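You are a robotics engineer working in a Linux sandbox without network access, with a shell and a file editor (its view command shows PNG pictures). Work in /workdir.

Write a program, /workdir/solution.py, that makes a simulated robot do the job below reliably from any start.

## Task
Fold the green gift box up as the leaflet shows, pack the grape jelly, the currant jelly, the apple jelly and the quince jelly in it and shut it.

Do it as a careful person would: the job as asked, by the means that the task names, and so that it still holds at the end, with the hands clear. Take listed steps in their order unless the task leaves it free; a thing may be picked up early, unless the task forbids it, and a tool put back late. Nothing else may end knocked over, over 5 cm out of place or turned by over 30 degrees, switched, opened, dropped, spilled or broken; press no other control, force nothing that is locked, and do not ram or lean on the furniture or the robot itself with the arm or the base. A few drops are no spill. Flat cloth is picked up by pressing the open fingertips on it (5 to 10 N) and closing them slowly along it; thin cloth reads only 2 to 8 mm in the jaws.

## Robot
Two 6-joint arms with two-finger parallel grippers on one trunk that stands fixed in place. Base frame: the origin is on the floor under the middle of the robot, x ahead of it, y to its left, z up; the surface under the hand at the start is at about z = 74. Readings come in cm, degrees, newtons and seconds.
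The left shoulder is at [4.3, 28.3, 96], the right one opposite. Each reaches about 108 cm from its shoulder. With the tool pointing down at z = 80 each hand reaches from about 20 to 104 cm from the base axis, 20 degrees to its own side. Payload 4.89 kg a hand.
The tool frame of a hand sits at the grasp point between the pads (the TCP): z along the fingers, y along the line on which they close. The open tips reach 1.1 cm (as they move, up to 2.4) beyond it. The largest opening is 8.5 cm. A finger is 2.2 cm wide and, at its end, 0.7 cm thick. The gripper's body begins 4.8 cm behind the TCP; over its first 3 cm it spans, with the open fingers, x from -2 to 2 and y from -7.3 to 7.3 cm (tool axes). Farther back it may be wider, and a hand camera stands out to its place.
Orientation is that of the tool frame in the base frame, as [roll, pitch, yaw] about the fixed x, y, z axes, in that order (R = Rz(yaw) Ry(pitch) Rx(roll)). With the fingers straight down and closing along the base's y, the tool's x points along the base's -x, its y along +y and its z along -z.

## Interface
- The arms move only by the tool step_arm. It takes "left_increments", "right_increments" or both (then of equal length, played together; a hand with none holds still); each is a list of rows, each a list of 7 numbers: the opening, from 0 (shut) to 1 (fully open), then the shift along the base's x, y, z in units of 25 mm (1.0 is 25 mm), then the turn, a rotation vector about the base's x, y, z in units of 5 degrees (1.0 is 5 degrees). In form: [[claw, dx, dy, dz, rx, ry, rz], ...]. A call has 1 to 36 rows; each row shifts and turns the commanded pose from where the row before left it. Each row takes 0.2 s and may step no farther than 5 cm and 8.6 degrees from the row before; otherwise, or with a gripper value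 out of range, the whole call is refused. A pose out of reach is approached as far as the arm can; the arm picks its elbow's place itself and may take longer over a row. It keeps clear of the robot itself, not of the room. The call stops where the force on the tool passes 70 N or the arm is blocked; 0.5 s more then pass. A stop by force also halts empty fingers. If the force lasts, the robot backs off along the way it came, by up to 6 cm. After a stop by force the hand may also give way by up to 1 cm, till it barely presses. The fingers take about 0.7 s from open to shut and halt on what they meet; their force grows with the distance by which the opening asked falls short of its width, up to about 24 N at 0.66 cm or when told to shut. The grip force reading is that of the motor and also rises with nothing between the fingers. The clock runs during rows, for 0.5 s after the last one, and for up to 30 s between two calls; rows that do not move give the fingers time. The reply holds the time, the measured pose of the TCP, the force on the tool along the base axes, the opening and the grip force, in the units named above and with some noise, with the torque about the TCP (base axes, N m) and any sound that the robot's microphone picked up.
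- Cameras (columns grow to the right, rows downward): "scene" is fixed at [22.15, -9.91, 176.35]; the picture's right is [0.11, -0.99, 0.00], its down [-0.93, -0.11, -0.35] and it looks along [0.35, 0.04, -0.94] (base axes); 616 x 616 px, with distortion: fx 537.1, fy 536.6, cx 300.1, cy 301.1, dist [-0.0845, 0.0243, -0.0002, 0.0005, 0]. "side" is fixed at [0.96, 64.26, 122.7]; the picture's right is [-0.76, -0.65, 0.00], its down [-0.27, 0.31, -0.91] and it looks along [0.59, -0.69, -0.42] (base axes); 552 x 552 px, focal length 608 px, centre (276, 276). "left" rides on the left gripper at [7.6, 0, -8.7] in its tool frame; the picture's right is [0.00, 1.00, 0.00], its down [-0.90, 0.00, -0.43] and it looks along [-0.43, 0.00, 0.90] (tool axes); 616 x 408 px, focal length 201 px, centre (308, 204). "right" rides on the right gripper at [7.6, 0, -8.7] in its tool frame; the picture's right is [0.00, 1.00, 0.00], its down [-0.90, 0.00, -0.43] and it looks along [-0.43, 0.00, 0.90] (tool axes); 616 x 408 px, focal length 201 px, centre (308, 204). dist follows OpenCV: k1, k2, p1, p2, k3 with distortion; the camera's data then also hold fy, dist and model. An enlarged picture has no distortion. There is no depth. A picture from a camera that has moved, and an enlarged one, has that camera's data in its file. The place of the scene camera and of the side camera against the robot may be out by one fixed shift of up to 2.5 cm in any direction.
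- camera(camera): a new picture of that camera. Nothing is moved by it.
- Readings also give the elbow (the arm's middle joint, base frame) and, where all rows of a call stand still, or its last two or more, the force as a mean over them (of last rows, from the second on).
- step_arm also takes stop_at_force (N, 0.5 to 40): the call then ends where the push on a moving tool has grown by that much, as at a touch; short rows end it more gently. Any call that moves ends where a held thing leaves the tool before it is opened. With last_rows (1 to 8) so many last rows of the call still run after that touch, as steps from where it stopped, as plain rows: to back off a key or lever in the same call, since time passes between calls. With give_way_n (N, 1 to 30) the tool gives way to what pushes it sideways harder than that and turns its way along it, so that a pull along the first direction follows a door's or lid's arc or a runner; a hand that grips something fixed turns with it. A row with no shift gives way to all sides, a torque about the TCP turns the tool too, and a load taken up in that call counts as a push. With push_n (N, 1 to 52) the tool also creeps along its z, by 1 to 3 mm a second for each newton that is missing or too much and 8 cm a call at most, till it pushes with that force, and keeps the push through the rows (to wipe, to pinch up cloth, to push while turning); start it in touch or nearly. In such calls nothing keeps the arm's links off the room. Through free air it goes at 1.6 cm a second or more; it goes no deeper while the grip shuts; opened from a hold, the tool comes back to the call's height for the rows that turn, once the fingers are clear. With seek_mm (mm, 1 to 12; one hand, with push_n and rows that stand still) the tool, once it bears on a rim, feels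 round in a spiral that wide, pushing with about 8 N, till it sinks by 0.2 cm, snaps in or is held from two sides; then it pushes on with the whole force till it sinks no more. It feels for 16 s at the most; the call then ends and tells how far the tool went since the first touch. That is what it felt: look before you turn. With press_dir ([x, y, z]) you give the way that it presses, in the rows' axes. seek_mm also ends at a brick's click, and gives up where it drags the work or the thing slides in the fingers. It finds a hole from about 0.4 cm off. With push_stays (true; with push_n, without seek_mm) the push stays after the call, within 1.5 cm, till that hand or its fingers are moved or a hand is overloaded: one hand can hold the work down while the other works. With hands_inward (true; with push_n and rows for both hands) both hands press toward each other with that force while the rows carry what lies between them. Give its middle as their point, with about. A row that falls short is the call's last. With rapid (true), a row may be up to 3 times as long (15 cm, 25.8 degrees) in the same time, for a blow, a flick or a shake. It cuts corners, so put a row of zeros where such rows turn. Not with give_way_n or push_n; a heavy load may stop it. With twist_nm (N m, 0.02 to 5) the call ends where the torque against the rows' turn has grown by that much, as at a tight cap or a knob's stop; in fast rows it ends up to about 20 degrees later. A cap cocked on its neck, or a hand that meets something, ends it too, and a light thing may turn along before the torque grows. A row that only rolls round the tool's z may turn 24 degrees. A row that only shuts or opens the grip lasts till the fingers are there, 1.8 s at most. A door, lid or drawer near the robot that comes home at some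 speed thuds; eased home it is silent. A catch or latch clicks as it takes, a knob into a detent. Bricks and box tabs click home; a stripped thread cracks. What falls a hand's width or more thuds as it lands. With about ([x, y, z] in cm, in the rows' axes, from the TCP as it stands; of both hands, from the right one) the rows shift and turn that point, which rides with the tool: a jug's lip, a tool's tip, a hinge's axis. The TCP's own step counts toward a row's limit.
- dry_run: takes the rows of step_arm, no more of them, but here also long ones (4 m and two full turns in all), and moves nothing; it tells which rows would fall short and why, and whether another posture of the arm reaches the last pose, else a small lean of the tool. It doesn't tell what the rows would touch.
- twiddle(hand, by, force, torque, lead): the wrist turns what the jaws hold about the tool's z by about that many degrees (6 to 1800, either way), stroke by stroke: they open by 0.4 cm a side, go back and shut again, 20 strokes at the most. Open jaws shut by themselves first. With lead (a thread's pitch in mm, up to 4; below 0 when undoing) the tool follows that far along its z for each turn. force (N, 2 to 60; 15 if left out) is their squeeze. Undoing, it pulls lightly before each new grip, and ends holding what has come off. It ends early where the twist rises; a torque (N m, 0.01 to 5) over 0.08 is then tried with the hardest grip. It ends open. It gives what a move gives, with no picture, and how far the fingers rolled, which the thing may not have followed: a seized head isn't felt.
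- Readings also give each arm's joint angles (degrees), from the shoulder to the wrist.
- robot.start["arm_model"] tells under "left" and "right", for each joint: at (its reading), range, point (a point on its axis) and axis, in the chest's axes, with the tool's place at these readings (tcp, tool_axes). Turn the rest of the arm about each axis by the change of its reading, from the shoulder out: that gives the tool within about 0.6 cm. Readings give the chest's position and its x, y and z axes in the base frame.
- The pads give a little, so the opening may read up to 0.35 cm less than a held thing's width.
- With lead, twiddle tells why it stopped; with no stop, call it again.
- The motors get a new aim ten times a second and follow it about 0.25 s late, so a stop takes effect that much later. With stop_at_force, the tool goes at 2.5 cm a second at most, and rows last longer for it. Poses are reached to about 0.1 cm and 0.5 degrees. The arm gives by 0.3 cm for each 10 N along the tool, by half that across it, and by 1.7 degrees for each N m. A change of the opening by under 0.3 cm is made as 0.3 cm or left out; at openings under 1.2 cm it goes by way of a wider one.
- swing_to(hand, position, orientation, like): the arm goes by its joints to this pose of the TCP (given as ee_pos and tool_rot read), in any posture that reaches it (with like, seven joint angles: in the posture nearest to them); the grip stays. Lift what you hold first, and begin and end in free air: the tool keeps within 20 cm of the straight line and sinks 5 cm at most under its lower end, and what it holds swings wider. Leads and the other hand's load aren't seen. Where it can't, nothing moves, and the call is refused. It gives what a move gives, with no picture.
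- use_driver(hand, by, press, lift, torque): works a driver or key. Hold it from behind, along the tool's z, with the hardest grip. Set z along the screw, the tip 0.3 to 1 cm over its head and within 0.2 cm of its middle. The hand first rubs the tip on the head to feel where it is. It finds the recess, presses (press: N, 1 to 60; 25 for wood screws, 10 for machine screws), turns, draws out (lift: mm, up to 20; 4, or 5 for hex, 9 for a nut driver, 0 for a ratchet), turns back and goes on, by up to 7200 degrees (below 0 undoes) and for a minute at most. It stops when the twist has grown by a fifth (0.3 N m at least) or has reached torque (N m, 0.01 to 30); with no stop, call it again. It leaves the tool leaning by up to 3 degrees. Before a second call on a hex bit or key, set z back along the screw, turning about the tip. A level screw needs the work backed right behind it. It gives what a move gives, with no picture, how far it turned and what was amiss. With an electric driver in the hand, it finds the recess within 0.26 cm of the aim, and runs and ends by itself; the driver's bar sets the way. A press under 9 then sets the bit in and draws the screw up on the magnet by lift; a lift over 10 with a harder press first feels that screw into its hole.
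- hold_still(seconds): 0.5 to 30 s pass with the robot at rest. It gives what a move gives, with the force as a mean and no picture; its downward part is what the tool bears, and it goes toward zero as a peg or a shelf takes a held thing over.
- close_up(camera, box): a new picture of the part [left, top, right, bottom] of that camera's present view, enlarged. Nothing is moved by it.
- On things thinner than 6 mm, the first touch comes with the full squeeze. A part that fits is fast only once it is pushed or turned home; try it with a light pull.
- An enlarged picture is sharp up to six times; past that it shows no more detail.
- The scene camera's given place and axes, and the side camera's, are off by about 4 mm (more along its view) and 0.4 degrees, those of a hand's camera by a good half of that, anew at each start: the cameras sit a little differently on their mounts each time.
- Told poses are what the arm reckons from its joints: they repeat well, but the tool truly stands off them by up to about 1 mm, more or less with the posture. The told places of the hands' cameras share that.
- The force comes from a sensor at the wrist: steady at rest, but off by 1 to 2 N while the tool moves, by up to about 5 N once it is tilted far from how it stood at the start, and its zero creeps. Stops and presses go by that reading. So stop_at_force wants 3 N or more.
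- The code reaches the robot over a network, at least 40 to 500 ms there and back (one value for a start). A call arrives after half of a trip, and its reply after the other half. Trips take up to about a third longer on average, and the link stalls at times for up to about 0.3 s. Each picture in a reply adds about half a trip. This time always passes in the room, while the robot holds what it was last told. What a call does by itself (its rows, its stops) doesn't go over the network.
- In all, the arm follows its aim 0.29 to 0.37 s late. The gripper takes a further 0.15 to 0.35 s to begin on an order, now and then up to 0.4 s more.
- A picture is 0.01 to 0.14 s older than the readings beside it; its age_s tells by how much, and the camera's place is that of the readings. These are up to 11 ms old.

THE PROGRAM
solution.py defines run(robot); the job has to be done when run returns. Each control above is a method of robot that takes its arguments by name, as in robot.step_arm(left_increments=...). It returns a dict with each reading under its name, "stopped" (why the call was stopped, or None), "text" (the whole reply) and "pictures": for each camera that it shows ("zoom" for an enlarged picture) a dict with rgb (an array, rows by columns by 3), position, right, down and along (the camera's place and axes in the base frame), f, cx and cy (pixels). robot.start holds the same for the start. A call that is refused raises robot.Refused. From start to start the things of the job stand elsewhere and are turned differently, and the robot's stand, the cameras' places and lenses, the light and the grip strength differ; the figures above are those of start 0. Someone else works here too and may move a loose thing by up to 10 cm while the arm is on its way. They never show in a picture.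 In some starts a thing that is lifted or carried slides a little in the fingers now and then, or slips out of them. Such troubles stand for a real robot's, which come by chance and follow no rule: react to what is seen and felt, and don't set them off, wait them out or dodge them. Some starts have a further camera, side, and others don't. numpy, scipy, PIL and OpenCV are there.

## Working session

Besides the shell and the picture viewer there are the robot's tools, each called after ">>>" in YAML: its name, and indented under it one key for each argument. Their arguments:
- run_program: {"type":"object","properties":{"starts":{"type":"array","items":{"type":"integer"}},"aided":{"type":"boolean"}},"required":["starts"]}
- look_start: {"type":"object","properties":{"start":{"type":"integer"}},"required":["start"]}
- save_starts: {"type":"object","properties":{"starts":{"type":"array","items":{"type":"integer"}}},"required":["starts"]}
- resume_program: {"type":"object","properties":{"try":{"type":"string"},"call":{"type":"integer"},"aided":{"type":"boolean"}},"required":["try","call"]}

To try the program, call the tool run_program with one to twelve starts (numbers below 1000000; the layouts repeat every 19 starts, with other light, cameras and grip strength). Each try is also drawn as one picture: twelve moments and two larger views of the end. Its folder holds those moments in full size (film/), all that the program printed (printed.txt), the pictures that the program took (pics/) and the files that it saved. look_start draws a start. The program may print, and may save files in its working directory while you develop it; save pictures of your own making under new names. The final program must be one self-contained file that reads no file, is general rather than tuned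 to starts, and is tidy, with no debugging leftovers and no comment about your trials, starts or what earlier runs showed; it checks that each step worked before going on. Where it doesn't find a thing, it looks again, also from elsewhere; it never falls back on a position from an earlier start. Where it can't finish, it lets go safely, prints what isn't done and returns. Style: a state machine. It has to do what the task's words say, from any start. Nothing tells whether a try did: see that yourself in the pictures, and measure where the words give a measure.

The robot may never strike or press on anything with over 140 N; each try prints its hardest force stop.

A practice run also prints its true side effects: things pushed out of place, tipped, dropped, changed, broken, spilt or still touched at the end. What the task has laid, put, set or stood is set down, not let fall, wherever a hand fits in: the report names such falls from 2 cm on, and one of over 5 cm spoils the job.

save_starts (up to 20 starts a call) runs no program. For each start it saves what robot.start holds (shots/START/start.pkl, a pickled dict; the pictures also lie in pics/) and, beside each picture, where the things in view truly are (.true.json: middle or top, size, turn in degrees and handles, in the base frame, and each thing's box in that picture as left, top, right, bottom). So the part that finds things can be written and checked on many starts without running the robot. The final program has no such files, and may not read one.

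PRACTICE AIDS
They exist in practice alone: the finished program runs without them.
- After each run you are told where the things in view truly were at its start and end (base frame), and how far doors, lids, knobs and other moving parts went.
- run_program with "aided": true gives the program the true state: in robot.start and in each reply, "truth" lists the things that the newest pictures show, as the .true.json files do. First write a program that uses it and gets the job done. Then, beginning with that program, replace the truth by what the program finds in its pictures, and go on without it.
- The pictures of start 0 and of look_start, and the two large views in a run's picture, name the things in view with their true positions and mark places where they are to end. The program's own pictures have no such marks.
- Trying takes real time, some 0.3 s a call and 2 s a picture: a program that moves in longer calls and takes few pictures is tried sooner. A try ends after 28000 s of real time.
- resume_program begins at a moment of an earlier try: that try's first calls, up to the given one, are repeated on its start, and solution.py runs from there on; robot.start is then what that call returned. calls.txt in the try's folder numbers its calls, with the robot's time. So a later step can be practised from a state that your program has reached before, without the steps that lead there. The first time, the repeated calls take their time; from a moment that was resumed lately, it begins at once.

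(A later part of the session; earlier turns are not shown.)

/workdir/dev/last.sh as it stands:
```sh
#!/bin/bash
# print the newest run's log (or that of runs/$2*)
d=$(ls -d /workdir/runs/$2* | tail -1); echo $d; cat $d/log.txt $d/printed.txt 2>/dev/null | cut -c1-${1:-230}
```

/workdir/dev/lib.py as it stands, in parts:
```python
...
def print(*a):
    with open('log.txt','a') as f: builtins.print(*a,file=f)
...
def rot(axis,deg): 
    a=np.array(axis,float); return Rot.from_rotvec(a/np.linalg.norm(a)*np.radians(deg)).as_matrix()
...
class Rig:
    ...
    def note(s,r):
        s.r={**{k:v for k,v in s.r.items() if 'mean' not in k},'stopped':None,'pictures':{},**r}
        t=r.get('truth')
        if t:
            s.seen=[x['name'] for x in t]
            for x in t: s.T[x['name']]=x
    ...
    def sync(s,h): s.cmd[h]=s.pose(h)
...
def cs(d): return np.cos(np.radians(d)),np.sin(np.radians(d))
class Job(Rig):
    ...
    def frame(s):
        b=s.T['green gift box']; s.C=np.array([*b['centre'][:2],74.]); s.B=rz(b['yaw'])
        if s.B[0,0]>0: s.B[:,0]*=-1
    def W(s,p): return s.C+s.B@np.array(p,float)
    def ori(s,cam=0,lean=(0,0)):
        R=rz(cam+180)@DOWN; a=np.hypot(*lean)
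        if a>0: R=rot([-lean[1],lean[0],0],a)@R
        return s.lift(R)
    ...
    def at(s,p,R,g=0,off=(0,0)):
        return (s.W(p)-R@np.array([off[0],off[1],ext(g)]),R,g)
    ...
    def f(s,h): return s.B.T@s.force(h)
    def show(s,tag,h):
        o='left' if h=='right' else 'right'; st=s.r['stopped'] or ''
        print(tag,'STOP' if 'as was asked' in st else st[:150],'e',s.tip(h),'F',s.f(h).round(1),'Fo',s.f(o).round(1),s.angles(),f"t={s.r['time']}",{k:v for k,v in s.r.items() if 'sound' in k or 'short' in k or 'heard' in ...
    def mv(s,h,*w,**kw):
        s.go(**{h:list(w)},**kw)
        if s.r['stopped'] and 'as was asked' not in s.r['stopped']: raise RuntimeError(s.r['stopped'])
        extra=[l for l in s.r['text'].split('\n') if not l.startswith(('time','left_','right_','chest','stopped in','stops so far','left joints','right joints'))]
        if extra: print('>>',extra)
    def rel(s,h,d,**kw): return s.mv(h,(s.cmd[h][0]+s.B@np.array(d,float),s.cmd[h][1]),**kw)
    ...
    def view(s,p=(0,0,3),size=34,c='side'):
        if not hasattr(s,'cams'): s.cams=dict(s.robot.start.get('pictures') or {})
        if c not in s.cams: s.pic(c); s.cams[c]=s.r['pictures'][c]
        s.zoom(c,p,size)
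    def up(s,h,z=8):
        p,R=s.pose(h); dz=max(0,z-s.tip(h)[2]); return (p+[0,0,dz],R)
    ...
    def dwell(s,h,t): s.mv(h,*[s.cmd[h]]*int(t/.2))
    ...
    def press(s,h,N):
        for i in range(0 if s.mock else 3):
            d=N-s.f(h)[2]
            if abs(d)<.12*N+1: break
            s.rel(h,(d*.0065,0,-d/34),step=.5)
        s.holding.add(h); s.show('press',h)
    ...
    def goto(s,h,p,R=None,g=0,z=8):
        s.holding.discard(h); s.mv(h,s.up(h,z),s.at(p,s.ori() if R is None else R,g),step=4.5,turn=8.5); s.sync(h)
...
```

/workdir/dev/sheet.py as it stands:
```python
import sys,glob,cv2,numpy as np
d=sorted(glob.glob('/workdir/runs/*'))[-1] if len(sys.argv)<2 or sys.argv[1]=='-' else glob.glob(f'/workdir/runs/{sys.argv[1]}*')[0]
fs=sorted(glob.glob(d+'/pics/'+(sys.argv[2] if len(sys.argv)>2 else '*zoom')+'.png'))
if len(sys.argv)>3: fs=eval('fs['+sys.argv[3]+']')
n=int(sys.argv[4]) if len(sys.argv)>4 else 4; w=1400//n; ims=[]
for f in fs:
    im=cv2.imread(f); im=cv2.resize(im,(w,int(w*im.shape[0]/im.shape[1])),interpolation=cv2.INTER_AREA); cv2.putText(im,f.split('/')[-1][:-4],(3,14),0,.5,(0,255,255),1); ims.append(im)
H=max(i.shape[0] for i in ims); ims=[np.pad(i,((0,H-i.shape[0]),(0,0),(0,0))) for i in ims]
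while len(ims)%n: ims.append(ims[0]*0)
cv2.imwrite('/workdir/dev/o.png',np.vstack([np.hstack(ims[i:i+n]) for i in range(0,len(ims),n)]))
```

>>> resume_program:
  try: "023_start9"
  call: 115
  aided: true

```text
start 9: the program ran to its end; ended at 281 s after 21 calls; force stops 0; side effects: jelly box is still touched; picture: runs/024_start9/film.png
truly, at the start (base frame, cm): green gift box middle [74.7, -4.5, 74.1], turned -177.0 degrees; grape jelly middle [65.4, 17.2, 76.0], turned 47.0 degrees; green gift box inside top [74.7, -4.7, 74.3], turned -177.0 degrees; currant jelly middle [86.6, -45.1, 76.0], turned -155.0 degrees; apple jelly middle [78.8, 20.2, 76.0], turned 85.0 degrees; quince jelly middle [82.4, -37.7, 76.0], turned 5.0 degrees; green gift box inner wall middle [74.0, 11.2, 74.1], turned to -0.0 degrees (shut 90.0, open 0.0); green gift box right front ear middle [63.1, 5.0, 74.1], turned to -0.0 degrees (shut 90.0, open 0.0); green gift box wall top middle [74.2, 8.3, 74.1], turned to -0.0 degrees (shut 90.0, open 0.0); green gift box lid flap middle [76.0, -32.9, 74.1], turned to 0.0 degrees (shut 90.0, open 0.0); green gift box front wall middle [74.3, 5.4, 74.1], turned to -0.0 degrees (shut 90.0, open 0.0); green gift box right lid wing middle [65.5, -24.7, 74.1], turned to 0.0 degrees (shut 90.0, open 0.0); green gift box lid middle [75.6, -23.9, 74.1], turned to 0.0 degrees (shut 90.0, open 0.0); yellow round brick middle [64.5, -60.7, 75.2], turned -86.0 degrees; green gift box right side middle [63.5, -5.0, 74.1], turned to -0.0 degrees (shut 90.0, open 0.0); green gift box left front ear middle [85.5, 6.0, 74.1], turned to -0.0 degrees (shut 90.0, open 0.0)
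truly, at the end (base frame, cm): green gift box middle [68.1, -7.9, 74.1], turned -176.0 degrees; grape jelly middle [65.4, 17.3, 76.0], turned 48.0 degrees; green gift box inside top [68.1, -8.0, 74.3], turned -176.0 degrees; currant jelly middle [86.6, -45.1, 76.0], turned -155.0 degrees; apple jelly middle [78.8, 20.2, 76.0], turned 85.0 degrees; quince jelly middle [82.4, -37.7, 76.0], turned 5.0 degrees; green gift box back wall middle [68.7, -17.8, 74.2], turned to 0.3 degrees (shut 90.0, open 0.0); green gift box wall top middle [67.6, -0.8, 79.4], turned to 69.9 degrees (shut 90.0, open 0.0); green gift box right back ear middle [62.7, -15.7, 76.7], turned to 81.8 degrees (shut 90.0, open 0.0); green gift box left back ear middle [74.3, -15.0, 76.7], turned to 81.7 degrees (shut 90.0, open 0.0); green gift box inner wall middle [67.6, -1.2, 77.0], turned to 107.1 degrees (shut 90.0, open 0.0); green gift box front wall middle [67.6, -0.5, 76.7], turned to 89.7 degrees (shut 90.0, open 0.0); green gift box left front ear middle [73.3, -0.4, 76.7], turned to 89.6 degrees (shut 90.0, open 0.0); green gift box right front ear middle [61.9, -1.2, 76.7], turned to 89.6 degrees (shut 90.0, open 0.0); green gift box right side middle [59.4, -8.4, 76.7], turned to 90.1 degrees (shut 90.0, open 0.0); green gift box left side middle [76.7, -7.3, 76.7], turned to 90.5 degrees (shut 90.0, open 0.0)
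truly, parts that move: green gift box inner wall turns from 90 (shut) to 0 (open) degrees: -0 at the start, -0 to 108.8 on the way, 107.1 at the end; green gift box right front ear turns from 90 (shut) to 0 (open) degrees: -0 at the start, -0 to 90.1 on the way, 89.6 at the end; green gift box wall top turns from 90 (shut) to 0 (open) degrees: -0 at the start, -0 to 98.4 on the way, 69.9 at the end; green gift box lid flap turns from 90 (shut) to 0 (open) degrees: 0 at the start, 0 to 0 on the way, 0 at the end; green gift box front wall turns from 90 (shut) to 0 (open) degrees: -0 at the start, -0 to 90.6 on the way, 89.7 at the end; green gift box right lid wing turns from 90 (shut) to 0 (open) degrees: 0 at the start, 0 to 0 on the way, 0 at the end; green gift box lid turns from 90 (shut) to 0 (open) degrees: 0 at the start, 0 to 0 on the way, 0 at the end; green gift box right side turns from 90 (shut) to 0 (open) degrees: -0 at the start, -0 to 90.2 on the way, 90.1 at the end
```

```bash
cd /workdir && dev/last.sh
```

```text
/workdir/runs/024_start9
press  e [0.01 4.93 0.35] F [ 3.2 -1.6 42.6] Fo [-2.3  2.2  2.9] Rfe=90 Lfe=90 fw=90 wt=98 iw=54 | [68.3, -9.1, 74.1] -177.0 t0 t=260.3 
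low  e [ 0.01 -3.67  0.73] F [0.9 5.9 7.8] Fo [ 2.7 -1.  42.5] Rfe=90 Lfe=90 fw=90 wt=98 iw=59 | [68.3, -9.1, 74.1] -177.0 t0 t=261.6 
push  e [-0.   -3.88  0.74] F [-0.9  8.4  4.7] Fo [ 2.9 -1.7 42.4] Rfe=90 Lfe=90 fw=89 wt=97 iw=63 | [68.3, -9.1, 74.1] -177.0 t0 t=262.7 
push  e [-0.01 -3.9   0.74] F [-1.8 15.5  3.3] Fo [ 2.9 -2.3 42.2] Rfe=90 Lfe=90 fw=89 wt=96 iw=63 | [68.3, -9.0, 74.1] -177.0 t0 t=263.8 
push  e [ 0.01 -4.25  0.76] F [-0.3 14.9  1.1] Fo [ 2.9 -3.7 42.3] Rfe=90 Lfe=90 fw=89 wt=87 iw=76 | [68.3, -9.0, 74.1] -177.0 t0 t=264.9 
push  e [ 0.02 -4.61  0.78] F [-0.2 15.9  1.2] Fo [ 2.6 -4.9 42.9] Rfe=90 Lfe=90 fw=89 wt=80 iw=88 | [68.3, -9.0, 74.1] -177.0 t0 t=266.0 
push  e [ 0.   -4.91  0.79] F [-0.5 14.9 -0.1] Fo [ 2.9 -5.  43.2] Rfe=90 Lfe=90 fw=89 wt=75 iw=96 | [68.3, -9.0, 74.1] -177.0 t0 t=267.1 
push  e [-0.01 -5.2   0.79] F [-1.1 14.4 -0.5] Fo [ 3.1 -5.5 43.4] Rfe=90 Lfe=90 fw=89 wt=71 iw=103 | [68.3, -9.0, 74.1] -177.0 t0 t=268.2 
push  e [ 0.02 -5.42  0.78] F [-2.5 19.  -2.9] Fo [ 3.1 -6.4 43.3] Rfe=90 Lfe=90 fw=90 wt=70 iw=107 | [68.3, -8.9, 74.1] -177.0 t0 t=269.3 
push  e [ 0.1  -5.54  0.79] F [-3.1 24.6 -5.2] Fo [ 3.  -9.5 43.6] Rfe=90 Lfe=90 fw=90 wt=70 iw=107 | [68.3, -8.8, 74.1] -177.0 t0 t=270.4 
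push  e [ 0.18 -5.71  0.79] F [-2.  28.1 -7.6] Fo [  2.4 -13.3  43.1] Rfe=90 Lfe=90 fw=90 wt=70 iw=107 | [68.2, -8.7, 74.1] -177.0 t0 t=271.5 
push  e [ 0.23 -5.92  0.8 ] F [-1.5 32.9 -8.2] Fo [  2.9 -17.7  44.3] Rfe=90 Lfe=90 fw=90 wt=70 iw=107 | [68.2, -8.5, 74.1] -176.0 t0 t=272.6 
push  e [ 0.29 -6.09  0.79] F [-2.2 37.  -9.8] Fo [  2.7 -22.1  44.6] Rfe=90 Lfe=90 fw=90 wt=70 iw=107 | [68.1, -8.3, 74.1] -176.0 t0 t=273.7 
push  e [ 0.32 -6.28  0.79] F [ -1.9  39.7 -13. ] Fo [  3.3 -26.7  44.8] Rfe=90 Lfe=90 fw=90 wt=70 iw=107 | [68.1, -8.1, 74.1] -176.0 t0 t=274.8 
push  e [ 0.37 -6.55  0.8 ] F [ -1.7  40.  -12.7] Fo [  3.5 -27.2  45. ] Rfe=90 Lfe=90 fw=90 wt=69 iw=108 | [68.0, -7.9, 74.1] -176.0 t0 t=275.9 
push  e [ 0.33 -6.82  0.81] F [ -1.8  40.2 -14.4] Fo [  3.4 -27.3  45.3] Rfe=90 Lfe=90 fw=90 wt=69 iw=108 | [68.0, -7.6, 74.1] -176.0 t0 t=277.0 
back  e [ 0.02 -5.7   1.3 ] F [-0.6 -0.6  0.3] Fo [  2.8 -17.6  43.2] Rfe=90 Lfe=90 fw=90 wt=70 iw=107 | [68.1, -7.8, 74.1] -176.0 t0 t=279.6 
up  e [-0.06 -5.69  7.32] F [-0.5 -0.5 -0.2] Fo [  2.4 -16.8  43. ] Rfe=90 Lfe=90 fw=90 wt=70 iw=107 | [68.1, -7.9, 74.1] -176.0 t0 t=280.9 
```

```bash
cd /workdir && cat > dev/e17.py <<'E'
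def main(robot):
    g=Job(robot); F,L=g.F,g.L; s=g; g.quiet=('Rbe','Lbe','Rs','Ls'); R=s.ori(-90)
    s.holding={L}
    s.rel(L,(0,-.5,.7)); s.view((-4,-6,2),10); s.frame()
    s.mv(F,s.at((0,-7.05,7),R),s.at((0,-7.05,5.8),R))
    for i in range(10):
        s.rel(F,(0,0,-.2)); s.show('push',F)
        if s.f(F)[2]>40 or 'click' in s.r['text']: break
    print(s.r['text'])
    s.view((-4,-6,2),10)
    s.rel(F,(0,0,3));  s.view((0,-6,4),22); s.show('up',F)
E
cat dev/lib.py dev/e17.py > solution.py; tail -2 runs/024_start9/calls.txt
```

```text
135 280.9 s step_arm
136 281.1 s close_up
```

>>> resume_program:
  try: "024_start9"
  call: 136
  aided: true

```text
start 9: the program ran to its end; ended at 297 s after 17 calls; force stops 0; side effects: jelly box is still touched; picture: runs/025_start9/film.png
truly, at the start (base frame, cm): green gift box middle [74.7, -4.5, 74.1], turned -177.0 degrees; grape jelly middle [65.4, 17.2, 76.0], turned 47.0 degrees; green gift box inside top [74.7, -4.7, 74.3], turned -177.0 degrees; currant jelly middle [86.6, -45.1, 76.0], turned -155.0 degrees; apple jelly middle [78.8, 20.2, 76.0], turned 85.0 degrees; quince jelly middle [82.4, -37.7, 76.0], turned 5.0 degrees; green gift box inner wall middle [74.0, 11.2, 74.1], turned to -0.0 degrees (shut 90.0, open 0.0); green gift box right front ear middle [63.1, 5.0, 74.1], turned to -0.0 degrees (shut 90.0, open 0.0); green gift box wall top middle [74.2, 8.3, 74.1], turned to -0.0 degrees (shut 90.0, open 0.0); green gift box lid flap middle [76.0, -32.9, 74.1], turned to 0.0 degrees (shut 90.0, open 0.0); green gift box front wall middle [74.3, 5.4, 74.1], turned to -0.0 degrees (shut 90.0, open 0.0); green gift box right lid wing middle [65.5, -24.7, 74.1],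 turned to 0.0 degrees (shut 90.0, open 0.0); green gift box lid middle [75.6, -23.9, 74.1], turned to 0.0 degrees (shut 90.0, open 0.0); yellow round brick middle [64.5, -60.7, 75.2], turned -86.0 degrees; green gift box right side middle [63.5, -5.0, 74.1], turned to -0.0 degrees (shut 90.0, open 0.0); green gift box left front ear middle [85.5, 6.0, 74.1], turned to -0.0 degrees (shut 90.0, open 0.0)
truly, at the end (base frame, cm): green gift box middle [68.1, -7.9, 74.1], turned -176.0 degrees; grape jelly middle [65.4, 17.3, 76.0], turned 48.0 degrees; green gift box inside top [68.1, -8.1, 74.3], turned -176.0 degrees; currant jelly middle [86.6, -45.1, 76.0], turned -155.0 degrees; apple jelly middle [78.8, 20.2, 76.0], turned 85.0 degrees; quince jelly middle [82.4, -37.7, 76.0], turned 5.0 degrees; green gift box back wall middle [68.7, -17.8, 74.2], turned to 0.3 degrees (shut 90.0, open 0.0); green gift box wall top middle [67.6, -0.8, 79.4], turned to 70.0 degrees (shut 90.0, open 0.0); green gift box right back ear middle [62.7, -15.7, 76.7], turned to 81.8 degrees (shut 90.0, open 0.0); green gift box left back ear middle [74.3, -15.0, 76.7], turned to 81.6 degrees (shut 90.0, open 0.0); green gift box inner wall middle [67.6, -1.3, 77.0], turned to 106.7 degrees (shut 90.0, open 0.0); green gift box front wall middle [67.6, -0.5, 76.7], turned to 89.6 degrees (shut 90.0, open 0.0); green gift box right front ear middle [61.9, -1.2, 76.7], turned to 89.6 degrees (shut 90.0, open 0.0); green gift box right side middle [59.4, -8.4, 76.7], turned to 90.1 degrees (shut 90.0, open 0.0); green gift box left side middle [76.7, -7.3, 76.7], turned to 90.5 degrees (shut 90.0, open 0.0); green gift box lid middle [69.3, -27.3, 74.2], turned to -0.3 degrees (shut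 90.0, open 0.0)
truly, parts that move: green gift box inner wall turns from 90 (shut) to 0 (open) degrees: -0 at the start, -0 to 108.8 on the way, 106.7 at the end; green gift box right front ear turns from 90 (shut) to 0 (open) degrees: -0 at the start, -0 to 90 on the way, 89.6 at the end; green gift box wall top turns from 90 (shut) to 0 (open) degrees: -0 at the start, -0 to 98.3 on the way, 70 at the end; green gift box lid flap turns from 90 (shut) to 0 (open) degrees: 0 at the start, 0 to 0 on the way, 0 at the end; green gift box front wall turns from 90 (shut) to 0 (open) degrees: -0 at the start, -0 to 90.5 on the way, 89.6 at the end; green gift box right lid wing turns from 90 (shut) to 0 (open) degrees: 0 at the start, 0 to 0 on the way, 0 at the end; green gift box lid turns from 90 (shut) to 0 (open) degrees: 0 at the start, -0.3 to 0 on the way, -0.3 at the end; green gift box right side turns from 90 (shut) to 0 (open) degrees: -0 at the start, -0 to 90.1 on the way, 90.1 at the end
```

```bash
cd /workdir && dev/last.sh; python3 dev/sheet.py - '*zoom' '-3:' 3
```

```text
/workdir/runs/025_start9
push  e [ 0.02 -7.02  5.62] F [-0.7 -0.3  0.8] Fo [ 0.5 -2.4 26.9] Rfe=90 fw=90 wt=70 iw=107 | [68.1, -7.9, 74.1] -176.0 t0 t=285.5 
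push  e [ 0.03 -7.02  5.61] F [-1.2 -0.   3.4] Fo [ 0.6 -2.4 26.6] Rfe=90 fw=90 wt=70 iw=107 | [68.1, -7.9, 74.1] -176.0 t0 t=286.6 
push  e [ 0.03 -7.02  5.59] F [-0.3 -0.7  7.1] Fo [ 0.4 -1.9 26.2] Rfe=90 fw=90 wt=70 iw=107 | [68.1, -7.9, 74.1] -176.0 t0 t=287.7 
push  e [ 0.03 -7.02  5.57] F [ 0.7 -1.6 11.3] Fo [ 0.6 -2.5 26.3] Rfe=90 fw=90 wt=70 iw=107 | [68.1, -7.9, 74.1] -176.0 t0 t=288.8 
push  e [ 0.04 -7.03  5.55] F [ 1.8 -2.1 15.5] Fo [ 0.2 -2.  26.2] Rfe=90 fw=90 wt=70 iw=107 | [68.1, -7.9, 74.1] -176.0 t0 t=289.9 
push  e [ 0.04 -7.03  5.55] F [ 2.9 -2.9 19.5] Fo [-0.6 -2.3 25.8] Rfe=90 fw=90 wt=70 iw=107 | [68.1, -7.9, 74.1] -176.0 t0 t=291.0 
push  e [ 0.04 -7.03  5.54] F [ 3.8 -3.7 23.6] Fo [-0.7 -2.3 25.4] Rfe=90 fw=90 wt=70 iw=107 | [68.1, -7.9, 74.1] -176.0 t0 t=292.1 
push  e [ 0.04 -7.02  5.54] F [ 4.9 -4.4 27.7] Fo [-0.9 -1.9 25.2] Rfe=90 fw=90 wt=70 iw=107 | [68.1, -7.9, 74.1] -176.0 t0 t=293.2 
push  e [ 0.04 -7.02  5.53] F [ 5.9 -5.  31.8] Fo [-1.2 -2.1 24.9] Rfe=90 fw=90 wt=70 iw=107 | [68.1, -7.9, 74.1] -176.0 t0 t=294.3 
push  e [ 0.04 -7.01  5.53] F [ 6.9 -5.8 35.7] Fo [-0.9 -1.9 24.7] Rfe=90 fw=90 wt=70 iw=107 | [68.1, -7.9, 74.1] -176.0 t0 t=295.4 
time: 295.4
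left_ee_pos: [67.56, -0.91, 81.93]
left_tool_rot: [179.7, 0.1, 94.1]
left_ft_force: [-7.3, 5.3, 35.7]
left_wrist_torque: [0.01, 0.28, -0.02]
left_width: 0.0
left_gripper_force: 26.8
left_joint angles: [24.6, 45.1, 0.0, 75.5, 120.9, 90.0, -61.3]
left_elbow: [33.1, 28.8, 126.0]
right_ee_pos: [68.49, -14.78, 76.35]
right_tool_rot: [146.4, 0.8, -177.0]
right_ft_force: [0.8, 2.0, 24.7]
right_wrist_torque: [0.26, -0.27, -0.18]
right_width: 0.0
right_gripper_force: 30.2
right_joint angles: [0.4, 42.6, 0.0, 99.0, 140.6, 56.4, -3.1]
right_elbow: [34.71, -41.09, 127.3]
left joints allow a turn about the tool's z of: [110.0, -230.0]
right joints allow a turn about the tool's z of: [170.0, -170.0]
chest position: [-0.12, 0.04, 95.99]
chest axes: [[1.0, 0.0, 0.0015], [0.0, 1.0, -0.0003], [-0.0015, 0.0003, 1.0]]
up  e [ 0.07 -7.03  6.77] F [-0.5  0.   0.6] Fo [ 0.8 -2.  27. ] Rfe=90 fw=90 wt=70 iw=107 | [68.1, -7.9, 74.1] -176.0 t0 t=296.8 
```

View /workdir/dev/o.png

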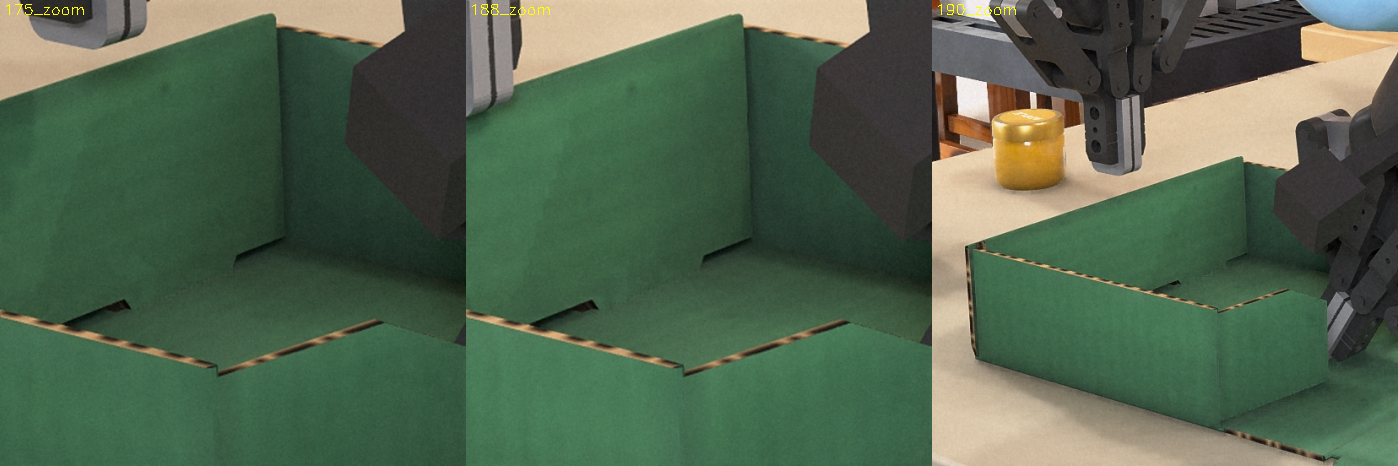

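```bash
cd /workdir && cat > dev/e16.py <<'E'
def main(robot):
    g=Job(robot); F,L=g.F,g.L; s=g; g.quiet=('Rbe','Lbe','Rs','Ls'); R=s.ori(-90,(0,14))
    if g.mock: s.mv(L,s.at((0,5,.3),s.ori(0,(0,33)))); s.mv(F,s.at((0,-3.54,1.67),s.ori(-90)))
    s.holding={F,L}
    s.press(L,40)
    s.mv(F,s.at((0,-3.6,1.1),s.ori(-90,(0,7))),s.at((0,-3.75,.5),R)); s.show('low',F)
    for i in range(12):
        s.rel(F,(0,-.3,.06)); s.show('push',F)
        if s.f(F)[1]>35: break
    s.view((-4,-6,2),10)
    s.rel(F,(0,2.5,0)); s.show('back',F); s.rel(F,(0,0,6));  s.view((0,-6,4),22); s.show('up',F)
E
cat dev/lib.py dev/e16.py > solution.py; python3 dev/mock.py 9 68 -9 180
```

```text
calls 17 time 24call 3: clear 1.3 ('base', 'knuck', 1, 2) reach err 0.0 main:223 < run:9
```

>>> resume_program:
  try: "023_start9"
  call: 115
  aided: true

```text
start 9: the program ran to its end; ended at 278 s after 19 calls; force stops 0; side effects: jelly box is still touched; picture: runs/026_start9/film.png
truly, at the start (base frame, cm): green gift box middle [74.7, -4.5, 74.1], turned -177.0 degrees; grape jelly middle [65.4, 17.2, 76.0], turned 47.0 degrees; green gift box inside top [74.7, -4.7, 74.3], turned -177.0 degrees; currant jelly middle [86.6, -45.1, 76.0], turned -155.0 degrees; apple jelly middle [78.8, 20.2, 76.0], turned 85.0 degrees; quince jelly middle [82.4, -37.7, 76.0], turned 5.0 degrees; green gift box inner wall middle [74.0, 11.2, 74.1], turned to -0.0 degrees (shut 90.0, open 0.0); green gift box right front ear middle [63.1, 5.0, 74.1], turned to -0.0 degrees (shut 90.0, open 0.0); green gift box wall top middle [74.2, 8.3, 74.1], turned to -0.0 degrees (shut 90.0, open 0.0); green gift box lid flap middle [76.0, -32.9, 74.1], turned to 0.0 degrees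 (shut 90.0, open 0.0); green gift box front wall middle [74.3, 5.4, 74.1], turned to -0.0 degrees (shut 90.0, open 0.0); green gift box right lid wing middle [65.5, -24.7, 74.1], turned to 0.0 degrees (shut 90.0, open 0.0); green gift box lid middle [75.6, -23.9, 74.1], turned to 0.0 degrees (shut 90.0, open 0.0); yellow round brick middle [64.5, -60.7, 75.2], turned -86.0 degrees; green gift box right side middle [63.5, -5.0, 74.1], turned to -0.0 degrees (shut 90.0, open 0.0); green gift box left front ear middle [85.5, 6.0, 74.1], turned to -0.0 degrees (shut 90.0, open 0.0)
truly, at the end (base frame, cm): green gift box middle [68.2, -8.5, 74.1], turned -177.0 degrees; grape jelly middle [65.4, 17.3, 76.0], turned 48.0 degrees; green gift box inside top [68.2, -8.7, 74.3], turned -177.0 degrees; currant jelly middle [86.6, -45.1, 76.0], turned -155.0 degrees; apple jelly middle [78.8, 20.2, 76.0], turned 85.0 degrees; quince jelly middle [82.4, -37.7, 76.0], turned 5.0 degrees; green gift box back wall middle [68.7, -18.5, 74.2], turned to 0.2 degrees (shut 90.0, open 0.0); green gift box wall top middle [67.7, -1.4, 79.3], turned to 77.0 degrees (shut 90.0, open 0.0); green gift box right back ear middle [62.8, -16.3, 76.7], turned to 81.8 degrees (shut 90.0, open 0.0); green gift box left back ear middle [74.4, -15.7, 76.7], turned to 81.6 degrees (shut 90.0, open 0.0); green gift box inner wall middle [67.8, -1.8, 76.9], turned to 102.0 degrees (shut 90.0, open 0.0); green gift box front wall middle [67.7, -1.1, 76.7], turned to 89.6 degrees (shut 90.0, open 0.0); green gift box right front ear middle [62.0, -1.8, 76.7], turned to 89.6 degrees (shut 90.0, open 0.0); green gift box right side middle [59.5, -9.0, 76.7], turned to 90.1 degrees (shut 90.0, open 0.0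); green gift box left side middle [76.8, -8.0, 76.7], turned to 90.5 degrees (shut 90.0, open 0.0); green gift box lid middle [69.3, -27.9, 74.2], turned to -0.2 degrees (shut 90.0, open 0.0)
truly, parts that move: green gift box inner wall turns from 90 (shut) to 0 (open) degrees: -0 at the start, -0 to 108.6 on the way, 102 at the end; green gift box right front ear turns from 90 (shut) to 0 (open) degrees: -0 at the start, -0 to 90 on the way, 89.6 at the end; green gift box wall top turns from 90 (shut) to 0 (open) degrees: -0 at the start, -0 to 98.3 on the way, 77 at the end; green gift box lid flap turns from 90 (shut) to 0 (open) degrees: 0 at the start, 0 to 0 on the way, 0 at the end; green gift box front wall turns from 90 (shut) to 0 (open) degrees: -0 at the start, -0 to 90.5 on the way, 89.6 at the end; green gift box right lid wing turns from 90 (shut) to 0 (open) degrees: 0 at the start, 0 to 0 on the way, 0 at the end; green gift box lid turns from 90 (shut) to 0 (open) degrees: 0 at the start, -0.2 to 0 on the way, -0.2 at the end; green gift box right side turns from 90 (shut) to 0 (open) degrees: -0 at the start, -0 to 90.1 on the way, 90.1 at the end
```

```bash
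cd /workdir && dev/last.sh
```

```text
/workdir/runs/026_start9
press  e [0.   4.94 0.35] F [ 4.4 -0.9 36. ] Fo [-2.1  2.   3.1] Rfe=90 fw=90 wt=98 iw=54 | [68.3, -9.1, 74.1] -177.0 t0 t=260.1 
low  e [ 0.02 -3.74  0.6 ] F [0.9 2.9 4.2] Fo [ 4.  -1.5 35.9] Rfe=90 fw=90 wt=98 iw=60 | [68.3, -9.1, 74.1] -177.0 t0 t=261.6 
push  e [ 0.01 -3.95  0.56] F [-0.8  5.6  3.4] Fo [ 4.3 -1.3 36.1] Rfe=90 fw=89 wt=97 iw=62 | [68.3, -9.1, 74.1] -177.0 t0 t=262.7 
push  e [ 0.01 -3.98  0.57] F [-2.3 12.2  1.8] Fo [ 4.  -1.8 36.4] Rfe=90 fw=89 wt=96 iw=63 | [68.3, -9.0, 74.1] -177.0 t0 t=263.8 
push  e [ 0.03 -4.1   0.58] F [-1.2 16.1 -0.6] Fo [ 1.8 -3.8 35.9] Rfe=90 fw=89 wt=93 iw=68 | [68.3, -9.0, 74.1] -177.0 t0 t=264.9 
push  e [ 0.05 -4.5   0.62] F [-1.1 14.7 -0.7] Fo [ 0.9 -4.9 35.7] Rfe=90 fw=89 wt=84 iw=81 | [68.3, -9.0, 74.1] -177.0 t0 t=266.0 
push  e [ 0.04 -4.85  0.65] F [-1.5 15.2  0.4] Fo [ 1.2 -5.2 35.8] Rfe=90 fw=89 wt=77 iw=92 | [68.3, -9.0, 74.1] -177.0 t0 t=267.1 
push  e [ 0.06 -5.16  0.68] F [-1.5 14.2 -1.4] Fo [ 1.4 -5.8 35.8] Rfe=90 fw=89 wt=72 iw=100 | [68.3, -8.9, 74.1] -177.0 t0 t=268.2 
push  e [ 0.05 -5.55  0.68] F [-0.3 10.6 -0.9] Fo [ 1.3 -6.1 36. ] Rfe=90 fw=90 wt=70 iw=108 | [68.3, -8.9, 74.1] -177.0 t0 t=269.2 
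push  e [ 0.06 -5.79  0.69] F [-2.  14.  -1.8] Fo [ 1.3 -6.7 36.2] Rfe=90 fw=90 wt=72 iw=109 | [68.3, -8.9, 74.1] -177.0 t0 t=270.3 
push  e [ 0.13 -5.85  0.73] F [-1.1 19.2 -5.6] Fo [ 2.  -8.2 36.7] Rfe=90 fw=90 wt=72 iw=108 | [68.2, -8.9, 74.2] -177.0 t0 t=271.4 
push  e [ 0.14 -5.97  0.81] F [-0.5 23.2 -6. ] Fo [  1.8 -10.7  36.7] Rfe=90 fw=90 wt=72 iw=108 | [68.2, -8.7, 74.2] -177.0 t0 t=272.5 
push  e [ 0.18 -6.14  0.81] F [-0.7 27.2 -5.7] Fo [  1.6 -14.7  36.9] Rfe=90 fw=90 wt=72 iw=108 bw=1 | [68.2, -8.6, 74.2] -177.0 t1 t=273.6 
push  e [ 0.23 -6.29  0.88] F [-0.7 31.2 -6.9] Fo [  1.4 -18.5  37.3] Rfe=90 fw=90 wt=72 iw=108 bw=1 | [68.1, -8.4, 74.2] -177.0 t1 t=274.7 
back  e [ 0.02 -5.11  1.08] F [-1.  -0.7  0.2] Fo [  2.2 -13.8  36.2] Rfe=90 Lfe=90 fw=90 wt=76 iw=103 | [68.2, -8.5, 74.1] -177.0 t0 t=276.6 
up  e [ 0.04 -5.1   7.01] F [-0.9 -0.6 -0.4] Fo [  1.5 -13.3  36. ] Rfe=90 Lfe?=90 fw=90 wt=77 iw=102 | [68.2, -8.5, 74.1] -177.0 t0 t=277.9 
```

```bash
cd /workdir
cat dev/lib.py dev/e17.py | sed "s/    print(s.r\['text'\])//" > solution.py; tail -2 runs/026_start9/calls.txt
```

```text
133 277.9 s step_arm
134 278.1 s close_up
```

>>> resume_program:
  try: "026_start9"
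  call: 134
  aided: true

```text
start 9: the program ran to its end; ended at 287 s after 10 calls; force stops 0; side effects: jelly box is still touched; picture: runs/027_start9/film.png
truly, at the start (base frame, cm): green gift box middle [74.7, -4.5, 74.1], turned -177.0 degrees; grape jelly middle [65.4, 17.2, 76.0], turned 47.0 degrees; green gift box inside top [74.7, -4.7, 74.3], turned -177.0 degrees; currant jelly middle [86.6, -45.1, 76.0], turned -155.0 degrees; apple jelly middle [78.8, 20.2, 76.0], turned 85.0 degrees; quince jelly middle [82.4, -37.7, 76.0], turned 5.0 degrees; green gift box inner wall middle [74.0, 11.2, 74.1], turned to -0.0 degrees (shut 90.0, open 0.0); green gift box right front ear middle [63.1, 5.0, 74.1], turned to -0.0 degrees (shut 90.0, open 0.0); green gift box wall top middle [74.2, 8.3, 74.1], turned to -0.0 degrees (shut 90.0, open 0.0); green gift box lid flap middle [76.0, -32.9, 74.1], turned to 0.0 degrees (shut 90.0, open 0.0); green gift box front wall middle [74.3, 5.4, 74.1], turned to -0.0 degrees (shut 90.0, open 0.0); green gift box right lid wing middle [65.5, -24.7, 74.1], turned to 0.0 degrees (shut 90.0, open 0.0); green gift box lid middle [75.6, -23.9, 74.1], turned to 0.0 degrees (shut 90.0, open 0.0); yellow round brick middle [64.5, -60.7, 75.2], turned -86.0 degrees; green gift box right side middle [63.5, -5.0, 74.1], turned to -0.0 degrees (shut 90.0, open 0.0); green gift box left front ear middle [85.5, 6.0, 74.1], turned to -0.0 degrees (shut 90.0, open 0.0)
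truly, at the end (base frame, cm): green gift box middle [68.1, -8.5, 74.1], turned -177.0 degrees; grape jelly middle [65.4, 17.3, 76.0], turned 48.0 degrees; green gift box inside top [68.1, -8.7, 74.3], turned -177.0 degrees; currant jelly middle [86.6, -45.1, 76.0], turned -155.0 degrees; apple jelly middle [78.8, 20.2, 76.0], turned 85.0 degrees; quince jelly middle [82.4, -37.7, 76.0], turned 5.0 degrees; green gift box back wall middle [68.7, -18.5, 74.2], turned to 0.2 degrees (shut 90.0, open 0.0); green gift box wall top middle [67.7, -1.4, 79.3], turned to 80.6 degrees (shut 90.0, open 0.0); green gift box right back ear middle [62.7, -16.3, 76.7], turned to 81.8 degrees (shut 90.0, open 0.0); green gift box left back ear middle [74.4, -15.7, 76.7], turned to 81.6 degrees (shut 90.0, open 0.0); green gift box inner wall middle [67.8, -1.8, 76.8], turned to 98.5 degrees (shut 90.0, open 0.0); green gift box front wall middle [67.7, -1.1, 76.7], turned to 89.5 degrees (shut 90.0, open 0.0); green gift box right front ear middle [62.0, -1.8, 76.7], turned to 89.6 degrees (shut 90.0, open 0.0); green gift box right side middle [59.5, -9.0, 76.7], turned to 90.1 degrees (shut 90.0, open 0.0); green gift box left side middle [76.8, -8.1, 76.7], turned to 90.5 degrees (shut 90.0, open 0.0); green gift box lid middle [69.2, -27.9, 74.2], turned to -0.2 degrees (shut 90.0, open 0.0)
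truly, parts that move: green gift box inner wall turns from 90 (shut) to 0 (open) degrees: -0 at the start, -0 to 108.6 on the way, 98.5 at the end; green gift box right front ear turns from 90 (shut) to 0 (open) degrees: -0 at the start, -0 to 90 on the way, 89.6 at the end; green gift box wall top turns from 90 (shut) to 0 (open) degrees: -0 at the start, -0 to 98.3 on the way, 80.6 at the end; green gift box lid flap turns from 90 (shut) to 0 (open) degrees: 0 at the start, 0 to 0 on the way, 0 at the end; green gift box front wall turns from 90 (shut) to 0 (open) degrees: -0 at the start, -0 to 90.5 on the way, 89.5 at the end; green gift box right lid wing turns from 90 (shut) to 0 (open) degrees: 0 at the start, 0 to 0 on the way, 0 at the end; green gift box lid turns from 90 (shut) to 0 (open) degrees: 0 at the start, -0.2 to 0 on the way, -0.2 at the end; green gift box right side turns from 90 (shut) to 0 (open) degrees: -0 at the start, -0 to 90.1 on the way, 90.1 at the end
```

```bash
cd /workdir && dev/last.sh; python3 dev/sheet.py - '*zoom' '-3:' 3
```

```text
/workdir/runs/027_start9
push  e [-0.06 -7.01  5.61] F [-0.  -0.1  0. ] Fo [-0.1 -0.4 19.9] Rfe=90 fw=90 wt=78 iw=102 | [68.1, -8.5, 74.1] -177.0 t0 t=282.8 
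push  e [-0.01 -7.04  5.52] F [-0.4  0.   1.9] Fo [-0.3 -0.2 19.8] Rfe=90 fw=90 wt=79 iw=100 | [68.1, -8.5, 74.1] -177.0 t0 t=283.9 
>> ['heard: click, click']
push  e [-0.02 -7.04  5.49] F [-0.1 -0.4  5.7] Fo [-0.4 -0.3 19.4] Rfe=90 fw=90 wt=81 iw=98 | [68.1, -8.5, 74.1] -177.0 t0 t=285.0 {'heard': 'click, click'}
up  e [ 0.04 -7.05  8.14] F [ 0.1 -0.6 -0.2] Fo [-0.1 -0.1 19.7] Rfe=90 fw=90 wt=81 iw=98 | [68.1, -8.5, 74.1] -177.0 t0 t=286.4 {'heard': 'click, click'}
```

View /workdir/dev/o.png

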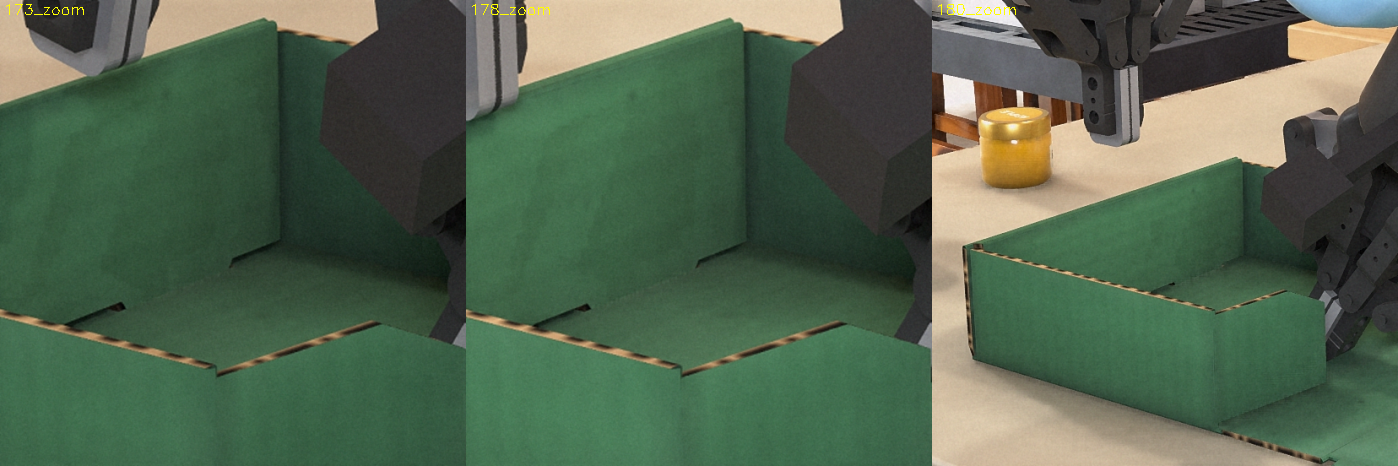

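```bash
cd /workdir
tail -1 runs/027_start9/calls.txt
python3 - <<'E'
s=open('dev/lib.py').read()
s=s.replace("if 'mean' not in k}","if 'mean' not in k and k!='heard'}")
s+='''    def back_up(s):
        F,L=s.F,s.L; R=s.ori(0)
        def P(th,d=1.5):
            ph=np.clip(85-th,8,35); c,n=cs(th); E=np.array([7.4+23.25*c+.135*n,.135+23.25*n-.135*c]); c,n=cs(ph)
            return s.at((0,*(E+d*np.array([-n,-c])+1.1*np.array([c,-n]))),s.ori(-90,(0,ph)))
        s.goto(L,(0,20,9),s.ori(0,(0,30))); s.goto(L,(0,33,8),s.ori(-90,(0,35)))
        s.holding.discard(F); s.mv(F,s.up(F,8),s.at((0,-7.06,8),R,.5),step=4.5,turn=8.5); s.sync(F)
        s.mv(F,s.at((0,-7.06,2.6),R,.5),step=1.5); s.mv(F,s.at((0,-7.06,2.0),R,0),step=.2); s.dwell(F,.8); s.show('pinch',F); print(s.r[F+'_width'])
        p0,R0=s.cmd[F]; e=s.W((0,-7.55,0)); ax=np.cross(s.B[:,1],[0,0,1])
        T=lambda a:(e+rot(ax,a)@(p0-e),rot(ax,a)@R0)
        s.mv(F,T(3.5),T(7)); s.holding.add(F); s.view((0,10,3),50); s.show('tipped',F)
        p,R,_=P(6.3)
        s.mv(L,(p+s.B@[0,2.5,3],R),(p+s.B@[0,2.5,0.3],R),(p,R),step=1.5); s.show('under',L)
        s.mv(F,T(3.5),T(0)); s.press(F,10); s.view((0,10,3),50)
        for part in ((9,12,16,20,24,28,32),(37,42,47,52,57),(62,67,72,76,80,84,88,92)):
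            s.mv(L,*[P(a) for a in part]); s.show('up',L)
        s.view((0,10,8),50); s.dwell(L,3)
        s.mv(L,*[P(a) for a in (85,75,65,55,45,35)]); s.show('back',L)
        s.mv(L,(s.cmd[L][0]+s.B@[0,4,0],s.cmd[L][1])); s.view((0,10,8),50); s.show('rest',L)
'''
open('dev/lib.py','w').write(s)
open('dev/e18.py','w').write('''def main(robot):
    g=Job(robot); F,L=g.F,g.L; s=g; g.quiet=('Rbe','Lbe','Rs','Ls','Rfe','Lfe','fw'); R=s.ori(-90)
    if g.mock: s.mv(L,s.at((0,5,.3),s.ori(0,(0,33)))); s.mv(F,s.at((0,-7,7),s.ori(-90)))
    s.holding={L}
    s.mv(F,s.at((0,-7.05,5.5),R)); s.press(F,25); s.holding={L}; s.rel(F,(0,0,4)); s.show('seated',F)
    s.goto(F,(0,-22,9),s.ori(0))
    s.rel(L,(0,-10,0),step=1.5); s.goto(L,(0,12,8),s.ori(0,(0,30))); s.view(); s.frame()
    s.back_up()
''')
E
cat dev/lib.py dev/e18.py > solution.py; python3 dev/mock.py 9 68 1 180
```

```text
144 286.6 s close_up
calls 22 time 49
```

>>> resume_program:
  try: "027_start9"
  call: 144
  aided: true

```text
start 9: the program ran to its end; ended at 336 s after 31 calls; force stops 0; side effects: jelly box front is still touched; jelly box inner is still touched; picture: runs/028_start9/film.png
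truly, at the start (base frame, cm): green gift box middle [74.7, -4.5, 74.1], turned -177.0 degrees; grape jelly middle [65.4, 17.2, 76.0], turned 47.0 degrees; green gift box inside top [74.7, -4.7, 74.3], turned -177.0 degrees; currant jelly middle [86.6, -45.1, 76.0], turned -155.0 degrees; apple jelly middle [78.8, 20.2, 76.0], turned 85.0 degrees; quince jelly middle [82.4, -37.7, 76.0], turned 5.0 degrees; green gift box inner wall middle [74.0, 11.2, 74.1], turned to -0.0 degrees (shut 90.0, open 0.0); green gift box right front ear middle [63.1, 5.0, 74.1], turned to -0.0 degrees (shut 90.0, open 0.0); green gift box wall top middle [74.2, 8.3, 74.1], turned to -0.0 degrees (shut 90.0, open 0.0); green gift box lid flap middle [76.0, -32.9, 74.1], turned to 0.0 degrees (shut 90.0, open 0.0); green gift box front wall middle [74.3, 5.4, 74.1], turned to -0.0 degrees (shut 90.0, open 0.0); green gift box right lid wing middle [65.5, -24.7, 74.1], turned to 0.0 degrees (shut 90.0, open 0.0); green gift box lid middle [75.6, -23.9, 74.1], turned to 0.0 degrees (shut 90.0, open 0.0); yellow round brick middle [64.5, -60.7, 75.2], turned -86.0 degrees; green gift box right side middle [63.5, -5.0, 74.1], turned to -0.0 degrees (shut 90.0, open 0.0); green gift box left front ear middle [85.5, 6.0, 74.1], turned to -0.0 degrees (shut 90.0, open 0.0)
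truly, at the end (base frame, cm): green gift box middle [67.7, 1.2, 74.2], turned -177.0 degrees; grape jelly middle [65.4, 17.3, 76.0], turned 48.0 degrees; green gift box inside top [67.7, 1.0, 74.3], turned -177.0 degrees; currant jelly middle [86.6, -45.1, 76.0], turned -155.0 degrees; apple jelly middle [78.8, 20.2, 76.0], turned 85.0 degrees; quince jelly middle [82.4, -37.7, 76.0], turned 5.0 degrees; green gift box wall top middle [67.4, 8.3, 79.3], turned to 88.3 degrees (shut 90.0, open 0.0); green gift box inner wall middle [67.4, 8.0, 76.8], turned to 92.3 degrees (shut 90.0, open 0.0); green gift box front wall middle [67.3, 8.6, 76.7], turned to 89.6 degrees (shut 90.0, open 0.0); green gift box lid flap middle [69.3, -26.7, 77.9], turned to 1.1 degrees (shut 90.0, open 0.0); green gift box right side middle [59.1, 0.7, 76.7], turned to 90.0 degrees (shut 90.0, open 0.0); green gift box left side middle [76.4, 1.7, 76.7], turned to 90.1 degrees (shut 90.0, open 0.0); green gift box right back ear middle [62.3, -6.6, 76.7], turned to 81.9 degrees (shut 90.0, open 0.0); green gift box left back ear middle [74.0, -5.9, 76.7], turned to 81.9 degrees (shut 90.0, open 0.0); green gift box lid middle [68.8, -18.0, 75.8], turned to 13.5 degrees (shut 90.0, open 0.0); green gift box back wall middle [68.3, -8.8, 74.2], turned to 0.0 degrees (shut 90.0, open 0.0)
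truly, parts that move: green gift box inner wall turns from 90 (shut) to 0 (open) degrees: -0 at the start, -0 to 102.1 on the way, 92.3 at the end; green gift box right front ear turns from 90 (shut) to 0 (open) degrees: -0 at the start, -0 to 89.9 on the way, 89.6 at the end; green gift box wall top turns from 90 (shut) to 0 (open) degrees: -0 at the start, -0 to 88.3 on the way, 88.3 at the end; green gift box lid flap turns from 90 (shut) to 0 (open) degrees: 0 at the start, 0 to 3.1 on the way, 1.1 at the end; green gift box front wall turns from 90 (shut) to 0 (open) degrees: -0 at the start, -0 to 90.4 on the way, 89.6 at the end; green gift box right lid wing turns from 90 (shut) to 0 (open) degrees: 0 at the start, 0 to 0 on the way, 0 at the end; green gift box lid turns from 90 (shut) to 0 (open) degrees: 0 at the start, -0.3 to 47.1 on the way, 13.5 at the end; green gift box right side turns from 90 (shut) to 0 (open) degrees: -0 at the start, -0 to 90.1 on the way, 90 at the end
```

```bash
cd /workdir && dev/last.sh; python3 dev/sheet.py - '*zoom' '-4:' 4
```

```text
/workdir/runs/028_start9
press  e [-0.02 -6.92  5.37] F [-1.2  0.4 22.5] Fo [-0.7  0.2 19.1] wt=88 iw=91 | [68.1, -8.5, 74.1] -177.0 t0 t=291.3 
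seated  e [ 0.31 -7.    8.17] F [-0.2  0.3  0. ] Fo [ 0.6  0.4 20.4] wt=88 iw=91 | [68.1, -8.5, 74.1] -177.0 t0 t=292.6 
pinch  e [-0.07 -7.    2.22] F [ 1.4 -0.6  6.1] Fo [2.5 0.4 0. ] wt=88 iw=92 | [67.7, 1.2, 74.2] -177.0 t0 t=312.6 
0.96
tipped  e [-0.03 -7.32  2.22] F [ 1.8 -0.6  4.4] Fo [ 2.1  0.4 -0.2] wt=88 iw=92 | [67.7, 1.2, 75.0] -177.0 t6 t=313.9 
under  e [-0.04 30.61  0.74] F [1.7 0.2 0.1] Fo [ 0.3 -0.8  4.1] wt=88 iw=92 | [67.7, 1.2, 75.0] -177.0 t6 t=316.5 
press  e [-0.06 -7.12  2.2 ] F [ 0.7 -1.7  9.8] Fo [ 2.1  0.5 -0.1] wt=88 iw=92 lid=3 | [67.7, 1.2, 74.2] -177.0 t0 t=320.0 
up  e [ 0.05 27.21 10.51] F [ 1.4  0.9 -1.1] Fo [ 0.6 -2.5 10.1] wt=88 iw=92 lid=17 flap=3 | [67.8, 1.2, 74.3] -177.0 t1 t=322.6 
up  e [ 0.05 20.48 17.73] F [ 2.1  0.4 -0.9] Fo [ 0.8 -2.2  9.8] wt=88 iw=92 lid=47 flap=3 | [67.8, 1.2, 74.3] -177.0 t2 t=324.5 
up  e [ 0.06  7.61 21.78] F [ 0.8  0.5 -0.2] Fo [-0.1 -1.7 11.5] wt=88 iw=92 lid=14 flap?=3 | [67.8, 1.2, 74.1] -177.0 t0 t=327.0 
back  e [ 0.08 26.56 11.53] F [ 2.1 -0.  -0.3] Fo [-0.3 -1.8 10.3] wt=88 iw=92 lid=14 flap=1 | [67.7, 1.2, 74.2] -177.0 t0 t=334.3 
rest  e [ 0.07 30.53 11.5 ] F [ 2.   0.4 -0.3] Fo [-2.3 -1.8 10.6] wt=88 iw=92 lid=14 flap=1 | [67.7, 1.2, 74.1] -177.0 t0 t=335.6 
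```

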